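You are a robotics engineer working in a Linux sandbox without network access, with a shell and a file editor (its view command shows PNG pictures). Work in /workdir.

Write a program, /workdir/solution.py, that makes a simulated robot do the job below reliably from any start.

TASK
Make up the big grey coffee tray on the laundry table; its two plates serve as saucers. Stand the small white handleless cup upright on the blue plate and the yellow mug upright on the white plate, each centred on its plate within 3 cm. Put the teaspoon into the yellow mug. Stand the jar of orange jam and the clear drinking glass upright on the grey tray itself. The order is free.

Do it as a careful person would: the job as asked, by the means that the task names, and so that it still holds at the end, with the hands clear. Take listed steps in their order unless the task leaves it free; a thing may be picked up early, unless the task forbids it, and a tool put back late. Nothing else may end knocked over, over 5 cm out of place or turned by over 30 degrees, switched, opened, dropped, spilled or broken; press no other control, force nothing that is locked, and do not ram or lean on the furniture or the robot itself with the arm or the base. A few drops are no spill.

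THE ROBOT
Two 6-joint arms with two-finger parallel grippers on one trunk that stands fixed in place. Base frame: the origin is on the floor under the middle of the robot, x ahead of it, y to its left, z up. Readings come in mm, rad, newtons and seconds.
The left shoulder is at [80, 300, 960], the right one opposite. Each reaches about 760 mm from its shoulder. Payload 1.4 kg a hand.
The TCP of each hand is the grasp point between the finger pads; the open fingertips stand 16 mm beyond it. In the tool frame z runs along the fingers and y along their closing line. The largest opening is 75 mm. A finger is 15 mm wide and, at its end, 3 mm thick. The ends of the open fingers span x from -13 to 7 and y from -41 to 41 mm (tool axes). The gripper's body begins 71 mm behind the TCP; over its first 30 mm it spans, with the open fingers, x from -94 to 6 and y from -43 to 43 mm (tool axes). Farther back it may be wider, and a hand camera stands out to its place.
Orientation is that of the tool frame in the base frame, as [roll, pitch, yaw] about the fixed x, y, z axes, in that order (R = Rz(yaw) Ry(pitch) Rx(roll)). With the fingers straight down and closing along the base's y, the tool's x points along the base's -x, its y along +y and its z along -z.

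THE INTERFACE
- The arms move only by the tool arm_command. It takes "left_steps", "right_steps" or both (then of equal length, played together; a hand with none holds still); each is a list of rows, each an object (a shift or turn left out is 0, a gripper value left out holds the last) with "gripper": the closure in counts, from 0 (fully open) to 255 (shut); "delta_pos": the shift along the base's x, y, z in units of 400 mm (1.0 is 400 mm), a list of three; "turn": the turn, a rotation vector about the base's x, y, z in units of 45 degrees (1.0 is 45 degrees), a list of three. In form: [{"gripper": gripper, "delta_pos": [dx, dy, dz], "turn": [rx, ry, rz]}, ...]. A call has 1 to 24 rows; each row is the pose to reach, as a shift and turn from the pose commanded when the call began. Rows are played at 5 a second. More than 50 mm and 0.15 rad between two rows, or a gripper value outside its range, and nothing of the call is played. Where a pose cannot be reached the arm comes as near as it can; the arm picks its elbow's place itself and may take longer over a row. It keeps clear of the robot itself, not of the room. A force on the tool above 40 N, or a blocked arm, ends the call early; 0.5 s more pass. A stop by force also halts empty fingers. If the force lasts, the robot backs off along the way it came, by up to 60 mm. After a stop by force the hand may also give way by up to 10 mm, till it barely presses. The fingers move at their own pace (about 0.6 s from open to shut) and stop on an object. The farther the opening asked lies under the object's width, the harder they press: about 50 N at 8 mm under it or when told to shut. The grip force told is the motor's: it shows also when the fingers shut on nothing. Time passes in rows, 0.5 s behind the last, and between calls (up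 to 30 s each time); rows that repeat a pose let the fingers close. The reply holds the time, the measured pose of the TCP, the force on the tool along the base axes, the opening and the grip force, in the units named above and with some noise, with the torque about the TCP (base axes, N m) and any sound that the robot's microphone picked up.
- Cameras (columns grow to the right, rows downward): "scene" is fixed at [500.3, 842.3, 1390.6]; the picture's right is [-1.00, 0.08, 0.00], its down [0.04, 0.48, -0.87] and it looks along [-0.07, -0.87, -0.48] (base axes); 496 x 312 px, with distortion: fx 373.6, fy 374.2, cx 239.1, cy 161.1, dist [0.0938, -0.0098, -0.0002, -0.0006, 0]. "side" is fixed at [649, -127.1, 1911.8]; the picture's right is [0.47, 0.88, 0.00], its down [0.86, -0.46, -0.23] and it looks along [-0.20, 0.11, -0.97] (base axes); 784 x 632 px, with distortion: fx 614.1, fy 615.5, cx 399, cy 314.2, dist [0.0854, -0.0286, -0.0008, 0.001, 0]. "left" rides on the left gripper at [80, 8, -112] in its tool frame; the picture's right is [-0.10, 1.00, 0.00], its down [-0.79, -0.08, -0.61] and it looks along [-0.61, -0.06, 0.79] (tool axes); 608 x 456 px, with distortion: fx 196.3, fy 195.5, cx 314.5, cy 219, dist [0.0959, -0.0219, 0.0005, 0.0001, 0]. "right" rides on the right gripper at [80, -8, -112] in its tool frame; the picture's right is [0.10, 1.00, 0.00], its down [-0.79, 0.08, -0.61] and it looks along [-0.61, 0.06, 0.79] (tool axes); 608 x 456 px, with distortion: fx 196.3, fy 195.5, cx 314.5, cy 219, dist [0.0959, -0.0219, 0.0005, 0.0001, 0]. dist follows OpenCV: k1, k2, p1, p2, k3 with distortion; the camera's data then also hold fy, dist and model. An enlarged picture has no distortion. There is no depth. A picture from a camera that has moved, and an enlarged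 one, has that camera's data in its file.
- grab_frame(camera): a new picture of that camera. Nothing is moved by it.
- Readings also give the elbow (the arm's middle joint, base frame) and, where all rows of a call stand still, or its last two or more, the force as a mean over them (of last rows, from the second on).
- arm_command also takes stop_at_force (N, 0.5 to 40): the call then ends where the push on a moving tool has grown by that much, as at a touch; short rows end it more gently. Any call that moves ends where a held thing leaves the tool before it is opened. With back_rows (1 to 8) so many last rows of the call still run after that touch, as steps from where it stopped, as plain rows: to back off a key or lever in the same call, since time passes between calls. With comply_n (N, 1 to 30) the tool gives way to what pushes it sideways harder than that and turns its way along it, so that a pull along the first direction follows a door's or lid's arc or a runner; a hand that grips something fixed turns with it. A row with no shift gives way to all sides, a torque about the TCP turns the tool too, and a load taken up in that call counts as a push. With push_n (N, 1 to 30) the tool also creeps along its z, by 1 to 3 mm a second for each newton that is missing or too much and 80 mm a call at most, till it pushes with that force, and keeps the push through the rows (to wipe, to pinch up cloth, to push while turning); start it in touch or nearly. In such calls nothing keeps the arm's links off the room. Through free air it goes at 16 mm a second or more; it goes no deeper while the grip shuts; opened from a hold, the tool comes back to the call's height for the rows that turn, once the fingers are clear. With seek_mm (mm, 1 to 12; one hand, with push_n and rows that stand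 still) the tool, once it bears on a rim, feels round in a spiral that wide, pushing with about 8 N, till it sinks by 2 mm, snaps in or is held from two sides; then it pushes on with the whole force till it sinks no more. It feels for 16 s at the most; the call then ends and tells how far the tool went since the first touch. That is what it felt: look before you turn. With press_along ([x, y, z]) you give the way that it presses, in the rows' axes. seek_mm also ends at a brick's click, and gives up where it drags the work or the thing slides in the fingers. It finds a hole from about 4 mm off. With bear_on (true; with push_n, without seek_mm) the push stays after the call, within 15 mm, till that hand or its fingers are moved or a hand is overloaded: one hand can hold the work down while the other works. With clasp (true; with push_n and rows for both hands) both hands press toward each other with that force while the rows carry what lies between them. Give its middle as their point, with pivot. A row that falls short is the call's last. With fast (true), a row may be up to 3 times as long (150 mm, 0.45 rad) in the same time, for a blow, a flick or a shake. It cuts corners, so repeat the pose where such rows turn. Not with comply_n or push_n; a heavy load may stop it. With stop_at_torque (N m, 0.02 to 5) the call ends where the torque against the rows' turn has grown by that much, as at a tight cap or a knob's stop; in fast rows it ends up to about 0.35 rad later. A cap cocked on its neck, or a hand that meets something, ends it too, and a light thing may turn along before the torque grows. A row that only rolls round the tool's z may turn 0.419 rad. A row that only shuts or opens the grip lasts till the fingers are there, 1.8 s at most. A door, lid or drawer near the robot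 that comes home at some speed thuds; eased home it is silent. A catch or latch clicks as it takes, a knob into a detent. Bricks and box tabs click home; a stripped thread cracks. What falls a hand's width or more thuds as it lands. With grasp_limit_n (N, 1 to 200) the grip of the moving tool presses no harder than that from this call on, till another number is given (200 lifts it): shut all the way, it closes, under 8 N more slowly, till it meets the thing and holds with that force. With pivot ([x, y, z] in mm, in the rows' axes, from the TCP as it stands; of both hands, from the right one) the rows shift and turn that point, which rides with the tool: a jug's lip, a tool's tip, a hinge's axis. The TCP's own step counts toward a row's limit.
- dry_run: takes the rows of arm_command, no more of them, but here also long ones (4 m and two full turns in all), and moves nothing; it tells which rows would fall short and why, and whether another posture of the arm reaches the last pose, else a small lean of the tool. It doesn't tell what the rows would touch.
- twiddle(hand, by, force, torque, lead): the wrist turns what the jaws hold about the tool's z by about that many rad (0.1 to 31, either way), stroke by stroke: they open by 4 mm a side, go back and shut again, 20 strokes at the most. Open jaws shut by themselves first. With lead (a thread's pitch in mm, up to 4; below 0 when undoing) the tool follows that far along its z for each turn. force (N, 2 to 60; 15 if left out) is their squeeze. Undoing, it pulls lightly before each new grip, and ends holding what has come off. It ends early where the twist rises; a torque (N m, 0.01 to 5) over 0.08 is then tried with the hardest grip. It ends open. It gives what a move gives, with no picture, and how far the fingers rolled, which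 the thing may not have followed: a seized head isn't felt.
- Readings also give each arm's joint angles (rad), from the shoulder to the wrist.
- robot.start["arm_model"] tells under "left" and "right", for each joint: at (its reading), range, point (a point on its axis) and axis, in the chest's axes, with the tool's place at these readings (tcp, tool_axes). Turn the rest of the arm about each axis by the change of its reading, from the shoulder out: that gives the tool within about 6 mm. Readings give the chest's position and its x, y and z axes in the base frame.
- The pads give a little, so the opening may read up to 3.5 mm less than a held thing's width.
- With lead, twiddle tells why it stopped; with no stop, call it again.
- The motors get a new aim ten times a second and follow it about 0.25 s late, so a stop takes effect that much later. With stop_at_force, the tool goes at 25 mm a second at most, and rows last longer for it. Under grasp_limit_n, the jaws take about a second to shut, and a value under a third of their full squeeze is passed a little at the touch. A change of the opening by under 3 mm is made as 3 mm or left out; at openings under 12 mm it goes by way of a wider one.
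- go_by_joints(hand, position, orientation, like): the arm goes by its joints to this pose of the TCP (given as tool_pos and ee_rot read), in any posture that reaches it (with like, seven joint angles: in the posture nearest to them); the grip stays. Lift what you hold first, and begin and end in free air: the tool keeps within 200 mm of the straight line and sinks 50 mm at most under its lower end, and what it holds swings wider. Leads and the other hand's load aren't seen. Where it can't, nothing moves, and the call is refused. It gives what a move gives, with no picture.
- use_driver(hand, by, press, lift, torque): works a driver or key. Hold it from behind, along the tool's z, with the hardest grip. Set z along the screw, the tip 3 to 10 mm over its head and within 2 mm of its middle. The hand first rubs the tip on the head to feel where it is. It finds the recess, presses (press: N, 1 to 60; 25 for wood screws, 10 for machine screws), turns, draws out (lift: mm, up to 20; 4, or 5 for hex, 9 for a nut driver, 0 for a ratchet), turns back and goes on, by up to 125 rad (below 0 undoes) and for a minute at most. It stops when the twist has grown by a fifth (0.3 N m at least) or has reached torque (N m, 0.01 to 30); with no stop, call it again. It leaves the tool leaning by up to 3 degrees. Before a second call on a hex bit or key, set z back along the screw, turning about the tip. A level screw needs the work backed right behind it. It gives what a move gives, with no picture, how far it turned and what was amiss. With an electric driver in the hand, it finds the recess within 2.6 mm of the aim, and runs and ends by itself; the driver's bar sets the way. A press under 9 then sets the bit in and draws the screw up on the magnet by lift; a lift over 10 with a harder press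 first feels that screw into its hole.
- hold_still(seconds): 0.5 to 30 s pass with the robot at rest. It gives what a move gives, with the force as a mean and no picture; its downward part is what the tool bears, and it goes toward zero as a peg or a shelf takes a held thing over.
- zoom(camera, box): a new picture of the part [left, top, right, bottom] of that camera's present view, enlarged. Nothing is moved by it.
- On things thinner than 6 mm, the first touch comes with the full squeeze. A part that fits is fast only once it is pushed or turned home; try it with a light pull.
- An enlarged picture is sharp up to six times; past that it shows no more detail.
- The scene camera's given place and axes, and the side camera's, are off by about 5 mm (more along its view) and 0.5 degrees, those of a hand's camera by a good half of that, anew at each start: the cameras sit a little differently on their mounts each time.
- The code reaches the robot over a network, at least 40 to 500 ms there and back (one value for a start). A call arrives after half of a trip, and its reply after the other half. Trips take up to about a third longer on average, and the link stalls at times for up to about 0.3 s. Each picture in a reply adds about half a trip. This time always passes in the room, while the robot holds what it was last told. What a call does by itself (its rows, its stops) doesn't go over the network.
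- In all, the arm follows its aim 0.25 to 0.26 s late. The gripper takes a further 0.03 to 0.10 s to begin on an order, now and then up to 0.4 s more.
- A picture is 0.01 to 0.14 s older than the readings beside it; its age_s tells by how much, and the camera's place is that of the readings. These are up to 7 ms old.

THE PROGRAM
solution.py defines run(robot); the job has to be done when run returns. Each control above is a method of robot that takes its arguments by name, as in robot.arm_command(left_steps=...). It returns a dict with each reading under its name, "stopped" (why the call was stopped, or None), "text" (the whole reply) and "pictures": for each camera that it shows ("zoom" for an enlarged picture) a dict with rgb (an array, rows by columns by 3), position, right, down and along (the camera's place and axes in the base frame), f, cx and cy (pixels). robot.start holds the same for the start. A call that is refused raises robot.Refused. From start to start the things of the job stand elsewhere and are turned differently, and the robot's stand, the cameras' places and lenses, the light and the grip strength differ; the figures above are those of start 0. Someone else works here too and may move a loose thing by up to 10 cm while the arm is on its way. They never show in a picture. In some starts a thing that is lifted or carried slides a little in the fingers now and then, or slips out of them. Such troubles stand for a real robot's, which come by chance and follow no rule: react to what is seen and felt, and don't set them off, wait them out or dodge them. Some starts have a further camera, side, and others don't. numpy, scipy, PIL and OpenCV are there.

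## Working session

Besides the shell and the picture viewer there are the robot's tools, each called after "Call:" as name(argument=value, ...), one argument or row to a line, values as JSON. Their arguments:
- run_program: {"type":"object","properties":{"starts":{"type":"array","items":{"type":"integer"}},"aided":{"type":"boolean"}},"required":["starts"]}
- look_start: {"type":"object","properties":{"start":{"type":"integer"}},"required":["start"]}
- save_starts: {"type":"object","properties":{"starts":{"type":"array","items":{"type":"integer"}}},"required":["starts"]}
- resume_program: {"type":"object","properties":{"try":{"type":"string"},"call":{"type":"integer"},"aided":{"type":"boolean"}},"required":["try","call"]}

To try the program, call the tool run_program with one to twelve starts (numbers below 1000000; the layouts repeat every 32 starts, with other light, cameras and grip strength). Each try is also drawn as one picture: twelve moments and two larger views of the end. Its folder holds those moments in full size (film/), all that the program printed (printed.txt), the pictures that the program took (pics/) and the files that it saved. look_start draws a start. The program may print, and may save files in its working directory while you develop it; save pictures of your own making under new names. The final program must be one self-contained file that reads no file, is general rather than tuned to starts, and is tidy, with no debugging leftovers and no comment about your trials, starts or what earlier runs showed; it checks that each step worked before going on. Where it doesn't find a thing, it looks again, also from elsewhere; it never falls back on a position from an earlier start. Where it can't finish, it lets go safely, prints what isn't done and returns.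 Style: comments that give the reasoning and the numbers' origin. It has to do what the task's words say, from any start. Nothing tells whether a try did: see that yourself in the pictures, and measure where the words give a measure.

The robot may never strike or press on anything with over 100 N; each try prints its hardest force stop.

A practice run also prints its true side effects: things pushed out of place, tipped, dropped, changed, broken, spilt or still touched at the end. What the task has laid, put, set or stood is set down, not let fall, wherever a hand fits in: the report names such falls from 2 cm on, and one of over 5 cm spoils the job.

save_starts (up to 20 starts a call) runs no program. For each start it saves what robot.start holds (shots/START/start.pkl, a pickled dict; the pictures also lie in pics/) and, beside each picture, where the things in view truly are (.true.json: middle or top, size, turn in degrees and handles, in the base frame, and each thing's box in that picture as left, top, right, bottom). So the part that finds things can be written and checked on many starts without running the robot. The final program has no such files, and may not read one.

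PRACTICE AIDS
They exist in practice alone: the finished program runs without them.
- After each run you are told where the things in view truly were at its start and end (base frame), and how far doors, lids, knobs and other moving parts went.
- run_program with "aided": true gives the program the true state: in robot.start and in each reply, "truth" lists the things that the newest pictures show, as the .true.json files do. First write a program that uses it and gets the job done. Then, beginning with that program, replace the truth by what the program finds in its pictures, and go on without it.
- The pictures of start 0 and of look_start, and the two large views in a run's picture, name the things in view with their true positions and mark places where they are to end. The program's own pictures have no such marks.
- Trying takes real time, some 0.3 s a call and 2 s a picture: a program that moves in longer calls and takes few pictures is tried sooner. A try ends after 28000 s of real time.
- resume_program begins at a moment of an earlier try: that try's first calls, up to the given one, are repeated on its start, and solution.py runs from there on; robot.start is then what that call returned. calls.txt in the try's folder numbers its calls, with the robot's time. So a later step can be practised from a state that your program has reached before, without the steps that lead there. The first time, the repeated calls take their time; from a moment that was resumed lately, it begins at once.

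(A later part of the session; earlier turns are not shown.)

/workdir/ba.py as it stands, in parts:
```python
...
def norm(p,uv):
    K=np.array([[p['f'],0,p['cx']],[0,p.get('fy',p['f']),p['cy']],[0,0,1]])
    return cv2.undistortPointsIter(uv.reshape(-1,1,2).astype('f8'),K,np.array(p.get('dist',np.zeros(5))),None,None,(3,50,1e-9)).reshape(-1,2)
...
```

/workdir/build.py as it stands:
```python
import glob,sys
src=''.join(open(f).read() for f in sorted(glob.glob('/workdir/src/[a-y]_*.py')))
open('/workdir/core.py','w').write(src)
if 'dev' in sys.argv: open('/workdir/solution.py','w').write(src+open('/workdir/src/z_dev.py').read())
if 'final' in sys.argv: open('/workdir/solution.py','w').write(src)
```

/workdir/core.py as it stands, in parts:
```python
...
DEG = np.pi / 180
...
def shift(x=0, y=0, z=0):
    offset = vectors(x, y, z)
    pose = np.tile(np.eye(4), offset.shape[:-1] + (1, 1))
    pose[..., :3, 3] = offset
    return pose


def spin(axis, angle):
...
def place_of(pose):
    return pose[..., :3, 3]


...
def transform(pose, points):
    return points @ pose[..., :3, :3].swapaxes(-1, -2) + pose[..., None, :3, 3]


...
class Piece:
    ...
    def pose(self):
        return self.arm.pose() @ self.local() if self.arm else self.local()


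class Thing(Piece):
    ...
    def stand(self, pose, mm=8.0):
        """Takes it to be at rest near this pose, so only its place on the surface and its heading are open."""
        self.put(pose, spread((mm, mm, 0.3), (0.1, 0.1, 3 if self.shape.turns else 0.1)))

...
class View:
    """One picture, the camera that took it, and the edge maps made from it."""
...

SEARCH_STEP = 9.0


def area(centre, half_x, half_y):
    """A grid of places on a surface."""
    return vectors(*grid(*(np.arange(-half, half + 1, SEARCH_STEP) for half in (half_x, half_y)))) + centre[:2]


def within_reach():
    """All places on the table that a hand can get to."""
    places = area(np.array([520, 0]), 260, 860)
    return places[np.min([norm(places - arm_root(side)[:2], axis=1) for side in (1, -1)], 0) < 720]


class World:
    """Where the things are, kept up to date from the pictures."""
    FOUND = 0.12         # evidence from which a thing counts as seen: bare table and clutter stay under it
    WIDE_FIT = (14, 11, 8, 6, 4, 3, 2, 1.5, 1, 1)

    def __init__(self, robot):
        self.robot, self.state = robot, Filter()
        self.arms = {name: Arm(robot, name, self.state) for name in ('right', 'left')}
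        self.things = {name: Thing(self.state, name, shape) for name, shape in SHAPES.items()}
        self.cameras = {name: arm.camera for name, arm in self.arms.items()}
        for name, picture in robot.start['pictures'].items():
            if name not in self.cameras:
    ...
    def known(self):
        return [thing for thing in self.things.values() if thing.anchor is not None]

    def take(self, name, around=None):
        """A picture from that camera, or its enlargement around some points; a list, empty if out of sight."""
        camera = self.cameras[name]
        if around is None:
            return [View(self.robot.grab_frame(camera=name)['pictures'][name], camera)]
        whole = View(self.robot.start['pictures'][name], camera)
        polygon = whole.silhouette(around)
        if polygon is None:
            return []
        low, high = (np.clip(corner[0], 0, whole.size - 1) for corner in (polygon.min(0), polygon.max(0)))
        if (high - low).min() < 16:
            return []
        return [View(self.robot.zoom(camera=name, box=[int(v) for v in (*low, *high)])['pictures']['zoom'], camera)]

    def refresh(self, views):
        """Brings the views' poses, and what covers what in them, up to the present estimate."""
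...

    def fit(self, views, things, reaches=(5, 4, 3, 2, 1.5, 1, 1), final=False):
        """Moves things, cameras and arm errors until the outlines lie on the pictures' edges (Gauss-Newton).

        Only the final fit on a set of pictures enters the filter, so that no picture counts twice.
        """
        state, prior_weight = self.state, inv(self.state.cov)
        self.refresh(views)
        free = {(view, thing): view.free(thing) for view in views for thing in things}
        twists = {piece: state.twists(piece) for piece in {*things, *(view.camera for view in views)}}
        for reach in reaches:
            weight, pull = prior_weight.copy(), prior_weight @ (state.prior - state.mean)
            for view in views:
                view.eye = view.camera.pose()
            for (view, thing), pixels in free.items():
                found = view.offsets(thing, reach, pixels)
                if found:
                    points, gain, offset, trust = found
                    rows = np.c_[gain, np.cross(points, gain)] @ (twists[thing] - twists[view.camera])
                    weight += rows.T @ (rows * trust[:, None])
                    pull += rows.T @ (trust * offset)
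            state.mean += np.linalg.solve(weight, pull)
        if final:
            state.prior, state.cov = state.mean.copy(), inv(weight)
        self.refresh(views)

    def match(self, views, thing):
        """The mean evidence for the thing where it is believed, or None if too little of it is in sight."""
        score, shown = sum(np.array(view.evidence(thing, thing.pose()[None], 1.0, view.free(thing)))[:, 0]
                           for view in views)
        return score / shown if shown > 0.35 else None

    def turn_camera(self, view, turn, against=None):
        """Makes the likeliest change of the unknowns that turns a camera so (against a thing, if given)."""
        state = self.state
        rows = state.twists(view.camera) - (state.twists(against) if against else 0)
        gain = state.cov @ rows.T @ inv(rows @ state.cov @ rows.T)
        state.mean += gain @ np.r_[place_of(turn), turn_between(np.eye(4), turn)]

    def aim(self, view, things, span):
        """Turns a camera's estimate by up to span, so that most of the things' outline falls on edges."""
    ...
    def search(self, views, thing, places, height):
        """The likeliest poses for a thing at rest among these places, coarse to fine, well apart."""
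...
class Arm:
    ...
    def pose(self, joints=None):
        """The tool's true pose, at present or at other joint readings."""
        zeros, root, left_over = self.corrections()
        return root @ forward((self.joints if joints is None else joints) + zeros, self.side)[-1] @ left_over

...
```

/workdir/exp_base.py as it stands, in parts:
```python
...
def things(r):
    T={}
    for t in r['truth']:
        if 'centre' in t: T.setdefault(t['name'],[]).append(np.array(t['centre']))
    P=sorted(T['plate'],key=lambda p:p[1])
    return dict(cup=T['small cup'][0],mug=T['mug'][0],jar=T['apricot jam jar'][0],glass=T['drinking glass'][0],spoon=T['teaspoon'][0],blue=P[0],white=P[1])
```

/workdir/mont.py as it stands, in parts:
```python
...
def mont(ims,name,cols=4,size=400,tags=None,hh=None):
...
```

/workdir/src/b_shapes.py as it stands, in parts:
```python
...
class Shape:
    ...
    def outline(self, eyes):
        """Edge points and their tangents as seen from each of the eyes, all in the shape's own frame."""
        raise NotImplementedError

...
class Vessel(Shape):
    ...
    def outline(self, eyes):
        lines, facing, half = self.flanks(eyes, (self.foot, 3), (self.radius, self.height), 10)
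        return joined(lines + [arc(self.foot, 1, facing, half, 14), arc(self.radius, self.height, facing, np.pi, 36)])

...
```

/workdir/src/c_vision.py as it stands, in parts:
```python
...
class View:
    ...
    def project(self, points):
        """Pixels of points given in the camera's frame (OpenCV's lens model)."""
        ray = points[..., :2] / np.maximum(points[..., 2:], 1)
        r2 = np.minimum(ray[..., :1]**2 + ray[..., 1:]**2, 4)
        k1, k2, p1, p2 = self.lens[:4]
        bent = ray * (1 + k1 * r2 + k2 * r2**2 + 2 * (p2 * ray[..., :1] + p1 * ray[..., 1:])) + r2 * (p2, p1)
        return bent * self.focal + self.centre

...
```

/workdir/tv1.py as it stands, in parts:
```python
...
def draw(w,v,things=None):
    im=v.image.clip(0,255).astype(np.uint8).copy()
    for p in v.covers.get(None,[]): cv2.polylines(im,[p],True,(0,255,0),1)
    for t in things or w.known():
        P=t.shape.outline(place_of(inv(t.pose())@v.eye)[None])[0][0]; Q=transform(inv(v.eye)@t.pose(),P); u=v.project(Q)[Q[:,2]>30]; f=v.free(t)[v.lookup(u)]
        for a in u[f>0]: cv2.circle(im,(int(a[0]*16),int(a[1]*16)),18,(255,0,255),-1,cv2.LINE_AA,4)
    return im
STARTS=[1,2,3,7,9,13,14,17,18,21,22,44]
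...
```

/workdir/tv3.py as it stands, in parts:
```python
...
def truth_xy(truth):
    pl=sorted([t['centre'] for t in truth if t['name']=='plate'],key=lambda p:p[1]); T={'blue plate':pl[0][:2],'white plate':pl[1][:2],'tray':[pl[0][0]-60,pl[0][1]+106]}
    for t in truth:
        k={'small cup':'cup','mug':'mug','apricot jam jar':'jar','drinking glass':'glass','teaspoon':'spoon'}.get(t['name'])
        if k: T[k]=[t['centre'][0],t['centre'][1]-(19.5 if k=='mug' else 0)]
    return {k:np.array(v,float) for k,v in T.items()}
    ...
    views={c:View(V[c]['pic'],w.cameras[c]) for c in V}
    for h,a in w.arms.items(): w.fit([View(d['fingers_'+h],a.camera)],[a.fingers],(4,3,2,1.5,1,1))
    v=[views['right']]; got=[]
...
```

```bash
cd /workdir; python3 - <<'E'
p='src/d_world.py'; s=open(p).read()
s=s.replace("reaches=(5, 4, 3, 2, 1.5, 1, 1), final=False):","reaches=(5, 4, 3, 2, 1.5, 1, 1), final=False, alone=False):")
s=s.replace('''        Only the final fit on a set of pictures enters the filter, so that no picture counts twice.
''','''        Only the final fit on a set of pictures enters the filter, so that no picture counts twice.
        With alone, nothing but the first thing may move.
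''').replace('''            state.mean += np.linalg.solve(weight, pull)
''','''            slot = things[0].slot if alone else np.arange(len(pull))
            state.mean[slot] += np.linalg.solve(weight[np.ix_(slot, slot)], pull[slot])
''')
s=s.replace('''    def take(self''','''    def save(self):
        state = self.state
        return (state.mean.copy(), state.prior.copy(), state.cov.copy(),
                [(thing.anchor, thing.arm) for thing in self.things.values()])

    def load(self, saved):
        self.state.mean, self.state.prior, self.state.cov = (a.copy() for a in saved[:3])
        for thing, (anchor, arm) in zip(self.things.values(), saved[3]):
            thing.anchor, thing.arm = anchor, arm

    def best_of(self, attempt, options, needed):
        """Runs attempt from the present estimate for each option and keeps the best outcome, if good enough."""
        before, outcomes = self.save(), []
        for option in options:
            outcomes.append((attempt(option) or 0.0, self.save()))
            self.load(before)
        score, saved = max(outcomes, key=lambda outcome: outcome[0])
        TRACE('best_of', [round(o[0], 2) for o in outcomes])
        if score >= needed:
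            self.load(saved)
        return score >= needed

    def take(self''')
s+='''
    def find(self, views, thing, places, height, needed=FOUND):
        """Searches these places for a thing at rest; the estimate stays as it was if it is not there."""
        def attempt(pose):
            thing.stand(pose, 15)
            self.fit(views, [thing], (3, 2, 1.5, 1), alone=True)
            return self.match(views, thing)

        return self.best_of(attempt, self.search(views, thing, places, height), needed)

    def find_tray(self, view):
        """Finds plates and tray with a camera whose pitch is still doubtful; their sizes settle that pitch."""
        blue, white, tray = (self.things[name] for name in LANDMARKS)

        def add(thing, places, others):
            thing.stand(self.search([view], thing, places, thing.shape.floor)[0], 100)
            self.fit([view], others + [thing], self.WIDE_FIT)
            return self.match([view], thing)

        def attempt(pitch):
            eye = view.camera.pose()
            self.turn_camera(view, eye @ spin(X, pitch) @ inv(eye))
            add(blue, within_reach(), [])
            add(white, area(place_of(blue.pose()), 300, 300), [blue])
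            between = (place_of(blue.pose()) + place_of(white.pose())) / 2
            add(tray, area(between, 110, 60), [blue, white])
            return self.landmark_match(view)

        return self.best_of(attempt, np.array([0, -4, 4, -8, 8]) * DEG, self.ALIGNED)

    def landmark_match(self, view):
        matches = [self.match([view], self.things[name]) for name in LANDMARKS]
        return np.mean([match for match in matches if match is not None] or 0)

    def align(self, view):
        """Ties a camera to the plates and the tray, finding these first if need be."""
        landmarks = [self.things[name] for name in LANDMARKS]

        def attempt(span):
            self.aim(view, landmarks, span)
            self.fit([view], landmarks, self.WIDE_FIT)
            return self.landmark_match(view)

        if landmarks[0].anchor is None:
            aligned = self.find_tray(view)
        else:
            aligned = self.best_of(attempt, np.array([3, 6, 12]) * DEG, self.ALIGNED)
        if aligned:
            self.fit([view], landmarks, (2, 1.5, 1), final=True)
        return aligned
'''
s=s.replace("SEARCH_STEP = 9.0\n","SEARCH_STEP = 9.0\nLANDMARKS = 'blue plate', 'white plate', 'tray'\n\n\ndef TRACE(*args, **more):\n    pass\n").replace("    WIDE_FIT =","    ALIGNED = 0.33       # plates and tray give about 0.5 where the camera is right, under 0.3 where it is not\n    WIDE_FIT =")
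open(p,'w').write(s)
E
python3 build.py; cat > tv4.py <<'E'
from tv3 import *
import core
rng=np.random.default_rng(0); amp=float(sys.argv[1]); use=sys.argv[2].split(','); ims=[]; out=[]
core.TRACE=lambda *a,**k: out.append(a[1])
for s in STARTS:
    d,w,V=load(s); T=truth_xy(d['truth']); t0=time.time(); out.clear()
    for a in w.arms.values():
        a.joints[3:]+=rng.normal(0,amp*DEG,3)
    views={c:View(V[c]['pic'],w.cameras[c]) for c in use}
    for h,a in w.arms.items(): w.fit([View(d['fingers_'+h],a.camera)],[a.fingers],(4,3,2,1.5,1,1),final=True)
    ok=[c for c in use if w.align(views[c])]
    if amp: print(s,*out,[(place_of(t.pose())[:2]-T[t.name]).round().astype(int).tolist() for t in w.known()],'%.1fs'%(time.time()-t0)); continue
    out.clear(); vs=[views[c] for c in ok]
    if len(sys.argv)>3: vs+=[View(z,w.cameras[c]) for c in ok for z in V[c]['zooms'] if z]
    for n in('mug','jar','cup','glass','spoon'):
        t=w.things[n]; w.find(vs,t,within_reach() if n!='spoon' else area(place_of(w.things['tray'].pose()),180,220),t.shape.floor,0)
    w.fit(vs,w.known(),final=True); e0=place_of(w.things['tray'].pose())[:2]-T['tray']
    print(s,len(ok),*[' '.join('%2d'%(100*x) for x in o)+' |' for o in out],[int(norm(place_of(t.pose())[:2]-T[t.name]-e0)) for t in w.known()[3:]],'%.0f'%(np.arctan2(*w.things['spoon'].pose()[1::-1,0])/DEG),'%.1fs'%(time.time()-t0))
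E
python3 tv4.py 3 right,left,side,scene > o1.txt & python3 tv4.py 0 right,left; wait; cat o1.txt
```

```text
1 2 40 38 20 | 31 14 12 | 46 41 22 | 19 16 11 | 33 29 27 | [3, 2, 2, 3, 2] 90 10.2s
2 2 37 22 16 | 29 18 16 | 46 22 18 | 25 12 11 | 29 28 27 | [1, 0, 1, 0, 273] -138 9.2s
3 2 37 16 22 | 31 13 15 | 44 16 15 | 25 14 10 | 28 29 28 | [3, 0, 0, 1, 1] 90 9.2s
7 2 38 18 15 | 37 17 14 | 49 29 17 | 25 19 15 | 34 31 29 | [12, 9, 9, 9, 4] 88 10.5s
9 2 40 22 38 | 32 14 13 | 50 18 17 | 25 13 11 | 32 28 26 | [3, 0, 1, 1, 2] 90 8.7s
13 2 37 28 21 | 34 11 14 | 48 15 17 | 24 13 10 | 30 27 28 | [10, 6, 5, 5, 4] 89 10.6s
14 2 31 31 14 | 32  9 13 | 46 42 19 | 19 13 11 | 33 30 27 | [4, 3, 3, 1, 1] 91 11.0s
17 2 35 22 18 | 29 15 13 | 44 28 19 | 22 13 10 | 35 29 28 | [2, 4, 3, 2, 1] 91 10.5s
18 2 36 21 13 | 28 13 11 | 47 20 20 | 23 11 12 | 31 27 26 | [5, 4, 3, 2, 1] 91 10.1s
21 2 30 27 24 | 33 17 14 | 47 25 40 | 24 11 11 | 34 31 28 | [2, 2, 2, 1, 1] 90 10.6s
22 2 35 32 20 | 32 16  9 | 41 20 19 | 19 12 10 | 33 28 27 | [4, 6, 5, 3, 1] 91 8.8s
44 2 30 14 14 | 33 14 10 | 50 23 18 | 26 12 12 | 35 31 30 | [8, 5, 6, 5, 2] 90 5.2s
1 [np.float32(0.55), np.float32(0.55), np.float32(0.55), np.float32(0.29), np.float32(0.55)] [np.float32(0.54), np.float32(0.54), np.float32(0.54)] [np.float32(0.55), np.float32(0.55), np.float32(0.55)] [np.float32(0.34), np.float32(0.34), np.float32(0.34)] [[-2, 0], [-2, -1], [-2, 0]] 9.1s
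2 [np.float32(0.25), np.float32(0.53), np.float32(0.25), np.float32(0.32), np.float32(0.2)] [np.float32(0.51), np.float32(0.51), np.float32(0.51)] [np.float32(0.54), np.float32(0.54), np.float32(0.54)] [np.float32(0.47), np.float32(0.47), np.float32(0.47)] [[0, 1], [1, 1], [1, 1]] 8.4s
3 [np.float32(0.53), np.float32(0.53), np.float32(0.53), np.float32(0.13), np.float32(0.53)] [np.float32(0.51), np.float32(0.51), np.float32(0.51)] [np.float32(0.57), np.float32(0.57), np.float32(0.57)] [np.float32(0.55), np.float32(0.55), np.float32(0.55)] [[5, -1], [5, -1], [5, 0]] 8.4s
7 [np.float32(0.25), np.float32(0.55), np.float32(0.21), np.float32(0.55), np.float32(0.21)] [np.float32(0.54), np.float32(0.54), np.float32(0.54)] [np.float32(0.52), np.float32(0.52), np.float32(0.52)] [np.float32(0.53), np.float32(0.53), np.float32(0.53)] [[0, -1], [0, -1], [0, -1]] 8.7s
9 [np.float32(0.23), np.float32(0.55), np.float32(0.22), np.float32(0.33), np.float32(0.23)] [np.float32(0.54), np.float32(0.54), np.float32(0.54)] [np.float32(0.55), np.float32(0.55), np.float32(0.55)] [np.float32(0.49), np.float32(0.49), np.float32(0.49)] [[3, -3], [3, -3], [2, -3]] 8.8s
13 [np.float32(0.55), np.float32(0.55), np.float32(0.55), np.float32(0.18), np.float32(0.55)] [np.float32(0.53), np.float32(0.53), np.float32(0.53)] [np.float32(0.51), np.float32(0.51), np.float32(0.51)] [np.float32(0.57), np.float32(0.57), np.float32(0.57)] [[2, 2], [2, 2], [2, 2]] 8.7s
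14 [np.float32(0.54), np.float32(0.54), np.float32(0.54), np.float32(0.28), np.float32(0.54)] [np.float32(0.54), np.float32(0.54), np.float32(0.54)] [np.float32(0.58), np.float32(0.58), np.float32(0.58)] [np.float32(0.58), np.float32(0.58), np.float32(0.58)] [[3, 0], [3, -1], [3, 0]] 9.9s
17 [np.float32(0.28), np.float32(0.55), np.float32(0.27), np.float32(0.55), np.float32(0.27)] [np.float32(0.32), np.float32(0.53), np.float32(0.53)] [np.float32(0.57), np.float32(0.57), np.float32(0.57)] [np.float32(0.38), np.float32(0.38), np.float32(0.38)] [[4, -5], [4, -5], [4, -5]] 9.7s
18 [np.float32(0.25), np.float32(0.54), np.float32(0.25), np.float32(0.54), np.float32(0.2)] [np.float32(0.54), np.float32(0.54), np.float32(0.54)] [np.float32(0.54), np.float32(0.54), np.float32(0.54)] [np.float32(0.55), np.float32(0.55), np.float32(0.55)] [[1, -1], [1, -1], [1, -1]] 8.6s
21 [np.float32(0.54), np.float32(0.54), np.float32(0.54), np.float32(0.29), np.float32(0.54)] [np.float32(0.55), np.float32(0.55), np.float32(0.55)] [np.float32(0.55), np.float32(0.55), np.float32(0.55)] [np.float32(0.51), np.float32(0.51), np.float32(0.51)] [[-1, -3], [-1, -3], [-1, -3]] 8.5s
22 [np.float32(0.54), np.float32(0.54), np.float32(0.54), np.float32(0.25), np.float32(0.54)] [np.float32(0.49), np.float32(0.49), np.float32(0.49)] [np.float32(0.55), np.float32(0.55), np.float32(0.55)] [np.float32(0.53), np.float32(0.53), np.float32(0.53)] [[8, 5], [7, 4], [8, 4]] 8.7s
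44 [np.float32(0.29), np.float32(0.56), np.float32(0.27), np.float32(0.56), np.float32(0.15)] [np.float32(0.55), np.float32(0.55), np.float32(0.55)] [np.float32(0.52), np.float32(0.52), np.float32(0.52)] [np.float32(0.51), np.float32(0.51), np.float32(0.51)] [[1, -3], [1, -2], [1, -2]] 10.2s
```

```bash
cd /workdir; python3 tv4.py 0 right,left,side,scene z > o1.txt & python3 tv4.py 0 right,left,scene z; wait; cat o1.txt
```

```text
1 3 40 31 12 | 28  8  5 | 47 28 32 | 21 10 10 | 25 21 18 | [2, 2, 1, 1, 1] 90 22.9s
2 3 37 15 16 | 28 12 10 | 42 13 12 | 25 10  9 | 20 25 20 | [1, 0, 1, 0, 0] 91 23.5s
3 3 38 16 15 | 29 11  7 | 45 13 16 | 26 12  8 | 26 17 14 | [3, 2, 2, 2, 2] 90 23.6s
7 3 42 13 18 | 33 13  9 | 47 16 18 | 25  9  8 | 26 17 17 | [2, 1, 0, 1, 1] 90 22.4s
9 3 43 20 21 | 27 11 13 | 45 11 13 | 23 13  8 | 28 16 17 | [3, 3, 1, 2, 2] 90 21.6s
13 3 40 16 15 | 29 10  7 | 13 47 10 | 24  7  9 | 25 22 22 | [1, 0, 0, 0, 201] -175 20.9s
14 3 38 16 22 | 32  7  8 | 46 17 21 | 23  8  9 | 26 22 25 | [1, 1, 1, 0, 0] 91 24.1s
17 3 37 13 11 | 30  9 11 | 45 17 15 | 25 10  9 | 27 20 18 | [1, 1, 1, 0, 0] 90 22.3s
18 3 37 17 13 | 27  9  8 | 48 20 18 | 23  8  9 | 28 21 17 | [1, 1, 0, 0, 1] 90 20.3s
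21 3 36 16  9 | 31  7  6 | 44 17 23 | 25  7  8 | 28 23 23 | [0, 0, 0, 0, 0] 90 21.5s
22 3 38 18  8 | 33  7  5 | 43 16 16 | 21  7 11 | 28 23 22 | [3, 4, 3, 2, 0] 91 21.8s
44 3 32 12 10 | 30  9  9 | 46 15 14 | 27  7  8 | 29 22 21 | [2, 2, 2, 1, 0] 91 22.0s
1 4 40 25 12 | 29 12  6 | 43 22 18 | 22  6  8 | 27 14 12 | [2, 2, 1, 1, 1] 90 28.8s
2 4 37  8 11 | 26 10 10 | 41 13 13 | 25  7  6 | 26 18 18 | [0, 1, 1, 0, 1] 90 30.2s
3 4 39 19 12 | 30  9 11 | 39 15 12 | 27  9  6 | 28 14 12 | [1, 1, 1, 1, 1] 90 28.8s
7 4 41 13 16 | 33 10  8 | 46 16 15 | 26  6  7 | 28 17 17 | [1, 0, 0, 0, 0] 90 28.9s
9 4 42 23 27 | 27 12  7 | 43 10 11 | 24 10  6 | 28 16 14 | [2, 1, 1, 1, 2] 90 29.0s
13 4 38  9 11 | 30  9  9 | 40 12 11 | 26  8  7 | 26 20 18 | [1, 0, 0, 0, 0] 90 29.1s
14 4 38 19 12 | 30 10  7 | 43 19 11 | 26  7  6 | 28 16 19 | [2, 0, 0, 0, 0] 91 29.5s
17 4 36 10 17 | 28 10  6 | 41 13 12 | 25  6  8 | 28 17 18 | [0, 0, 0, 0, 0] 90 27.9s
18 4 36 10 11 | 27  8  6 | 46 19 18 | 25  9  6 | 28 17 13 | [1, 0, 0, 0, 1] 90 28.1s
21 4 37  9 11 | 31  7 10 | 36 15 15 | 26  7  6 | 30 18 16 | [0, 0, 0, 0, 0] 90 21.4s
22 4 37 16  6 | 30  5  5 | 43 16 15 | 23  6  6 | 28 18 17 | [2, 2, 2, 1, 0] 91 17.1s
44 4 33  9  7 | 30  7  5 | 46 15 27 | 27  7  6 | 20 29 20 | [1, 0, 1, 0, 0] 90 15.5s
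```

```bash
cd /workdir; cat > tv5.py <<'E'
from tv3 import *
import os
def solved(s):
    f=f'/tmp/solved{s}.pkl'; d,w,V=load(s); T=truth_xy(d['truth']); use=list(V)
    views={c:View(V[c]['pic'],w.cameras[c]) for c in use}; Zs={c:[View(z,w.cameras[c]) if z else None for z in V[c]['zooms']] for c in use}
    if os.path.exists(f):
        m,p,c,an=pickle.load(open(f,'rb')); w.load((m,p,c,[(a,None) for a in an]))
    else:
        for h,a in w.arms.items(): w.fit([View(d['fingers_'+h],a.camera)],[a.fingers],(4,3,2,1.5,1,1),final=True)
        for c in('right','left','side','scene'): w.align(views[c])
        e0=place_of(w.things['tray'].pose())[:2]-T['tray']
        for n in('mug','jar','cup','glass','spoon'): t=w.things[n]; t.stand(shift(*(T[n]+e0),t.shape.floor)@spin(Z,np.pi/2))
        w.fit(list(views.values())+[z for c in use for z in Zs[c] if z],w.known(),final=True)
        m,p,c,an=w.save(); pickle.dump((m,p,c,[a for a,_ in an]),open(f,'wb'))
    return w,views,Zs,T
def crop(w,v,t,pad=25,dr=True):
    w.refresh([v]); u=v.project(transform(inv(v.eye)@t.pose(),t.shape.outline(place_of(inv(t.pose())@v.eye)[None])[0][0])); lo=np.maximum(u.min(0)-pad,0).astype(int); hi=np.maximum((u.max(0)+pad).astype(int),lo+5)
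    im=(draw(w,v,[t]) if dr else v.image.astype(np.uint8))[lo[1]:hi[1],lo[0]:hi[0]]; return im if im.size else np.zeros((9,9,3),np.uint8)
if __name__=='__main__':
    ims=[];tags=[]
    for s in STARTS:
        w,views,Zs,T=solved(s); t=w.things['spoon']
        if s in (2,13,14,21,44):
          for c in('right','left','side','scene'):
            v=Zs[c][2]; ims.append(crop(w,v,t)); tags.append('%d %s %.2f'%(s,c,w.match([v],t) or 0))
    mont(ims,'v/a.png',4,400,tags,200)
E
python3 tv5.py
```

```text
(no output)
```

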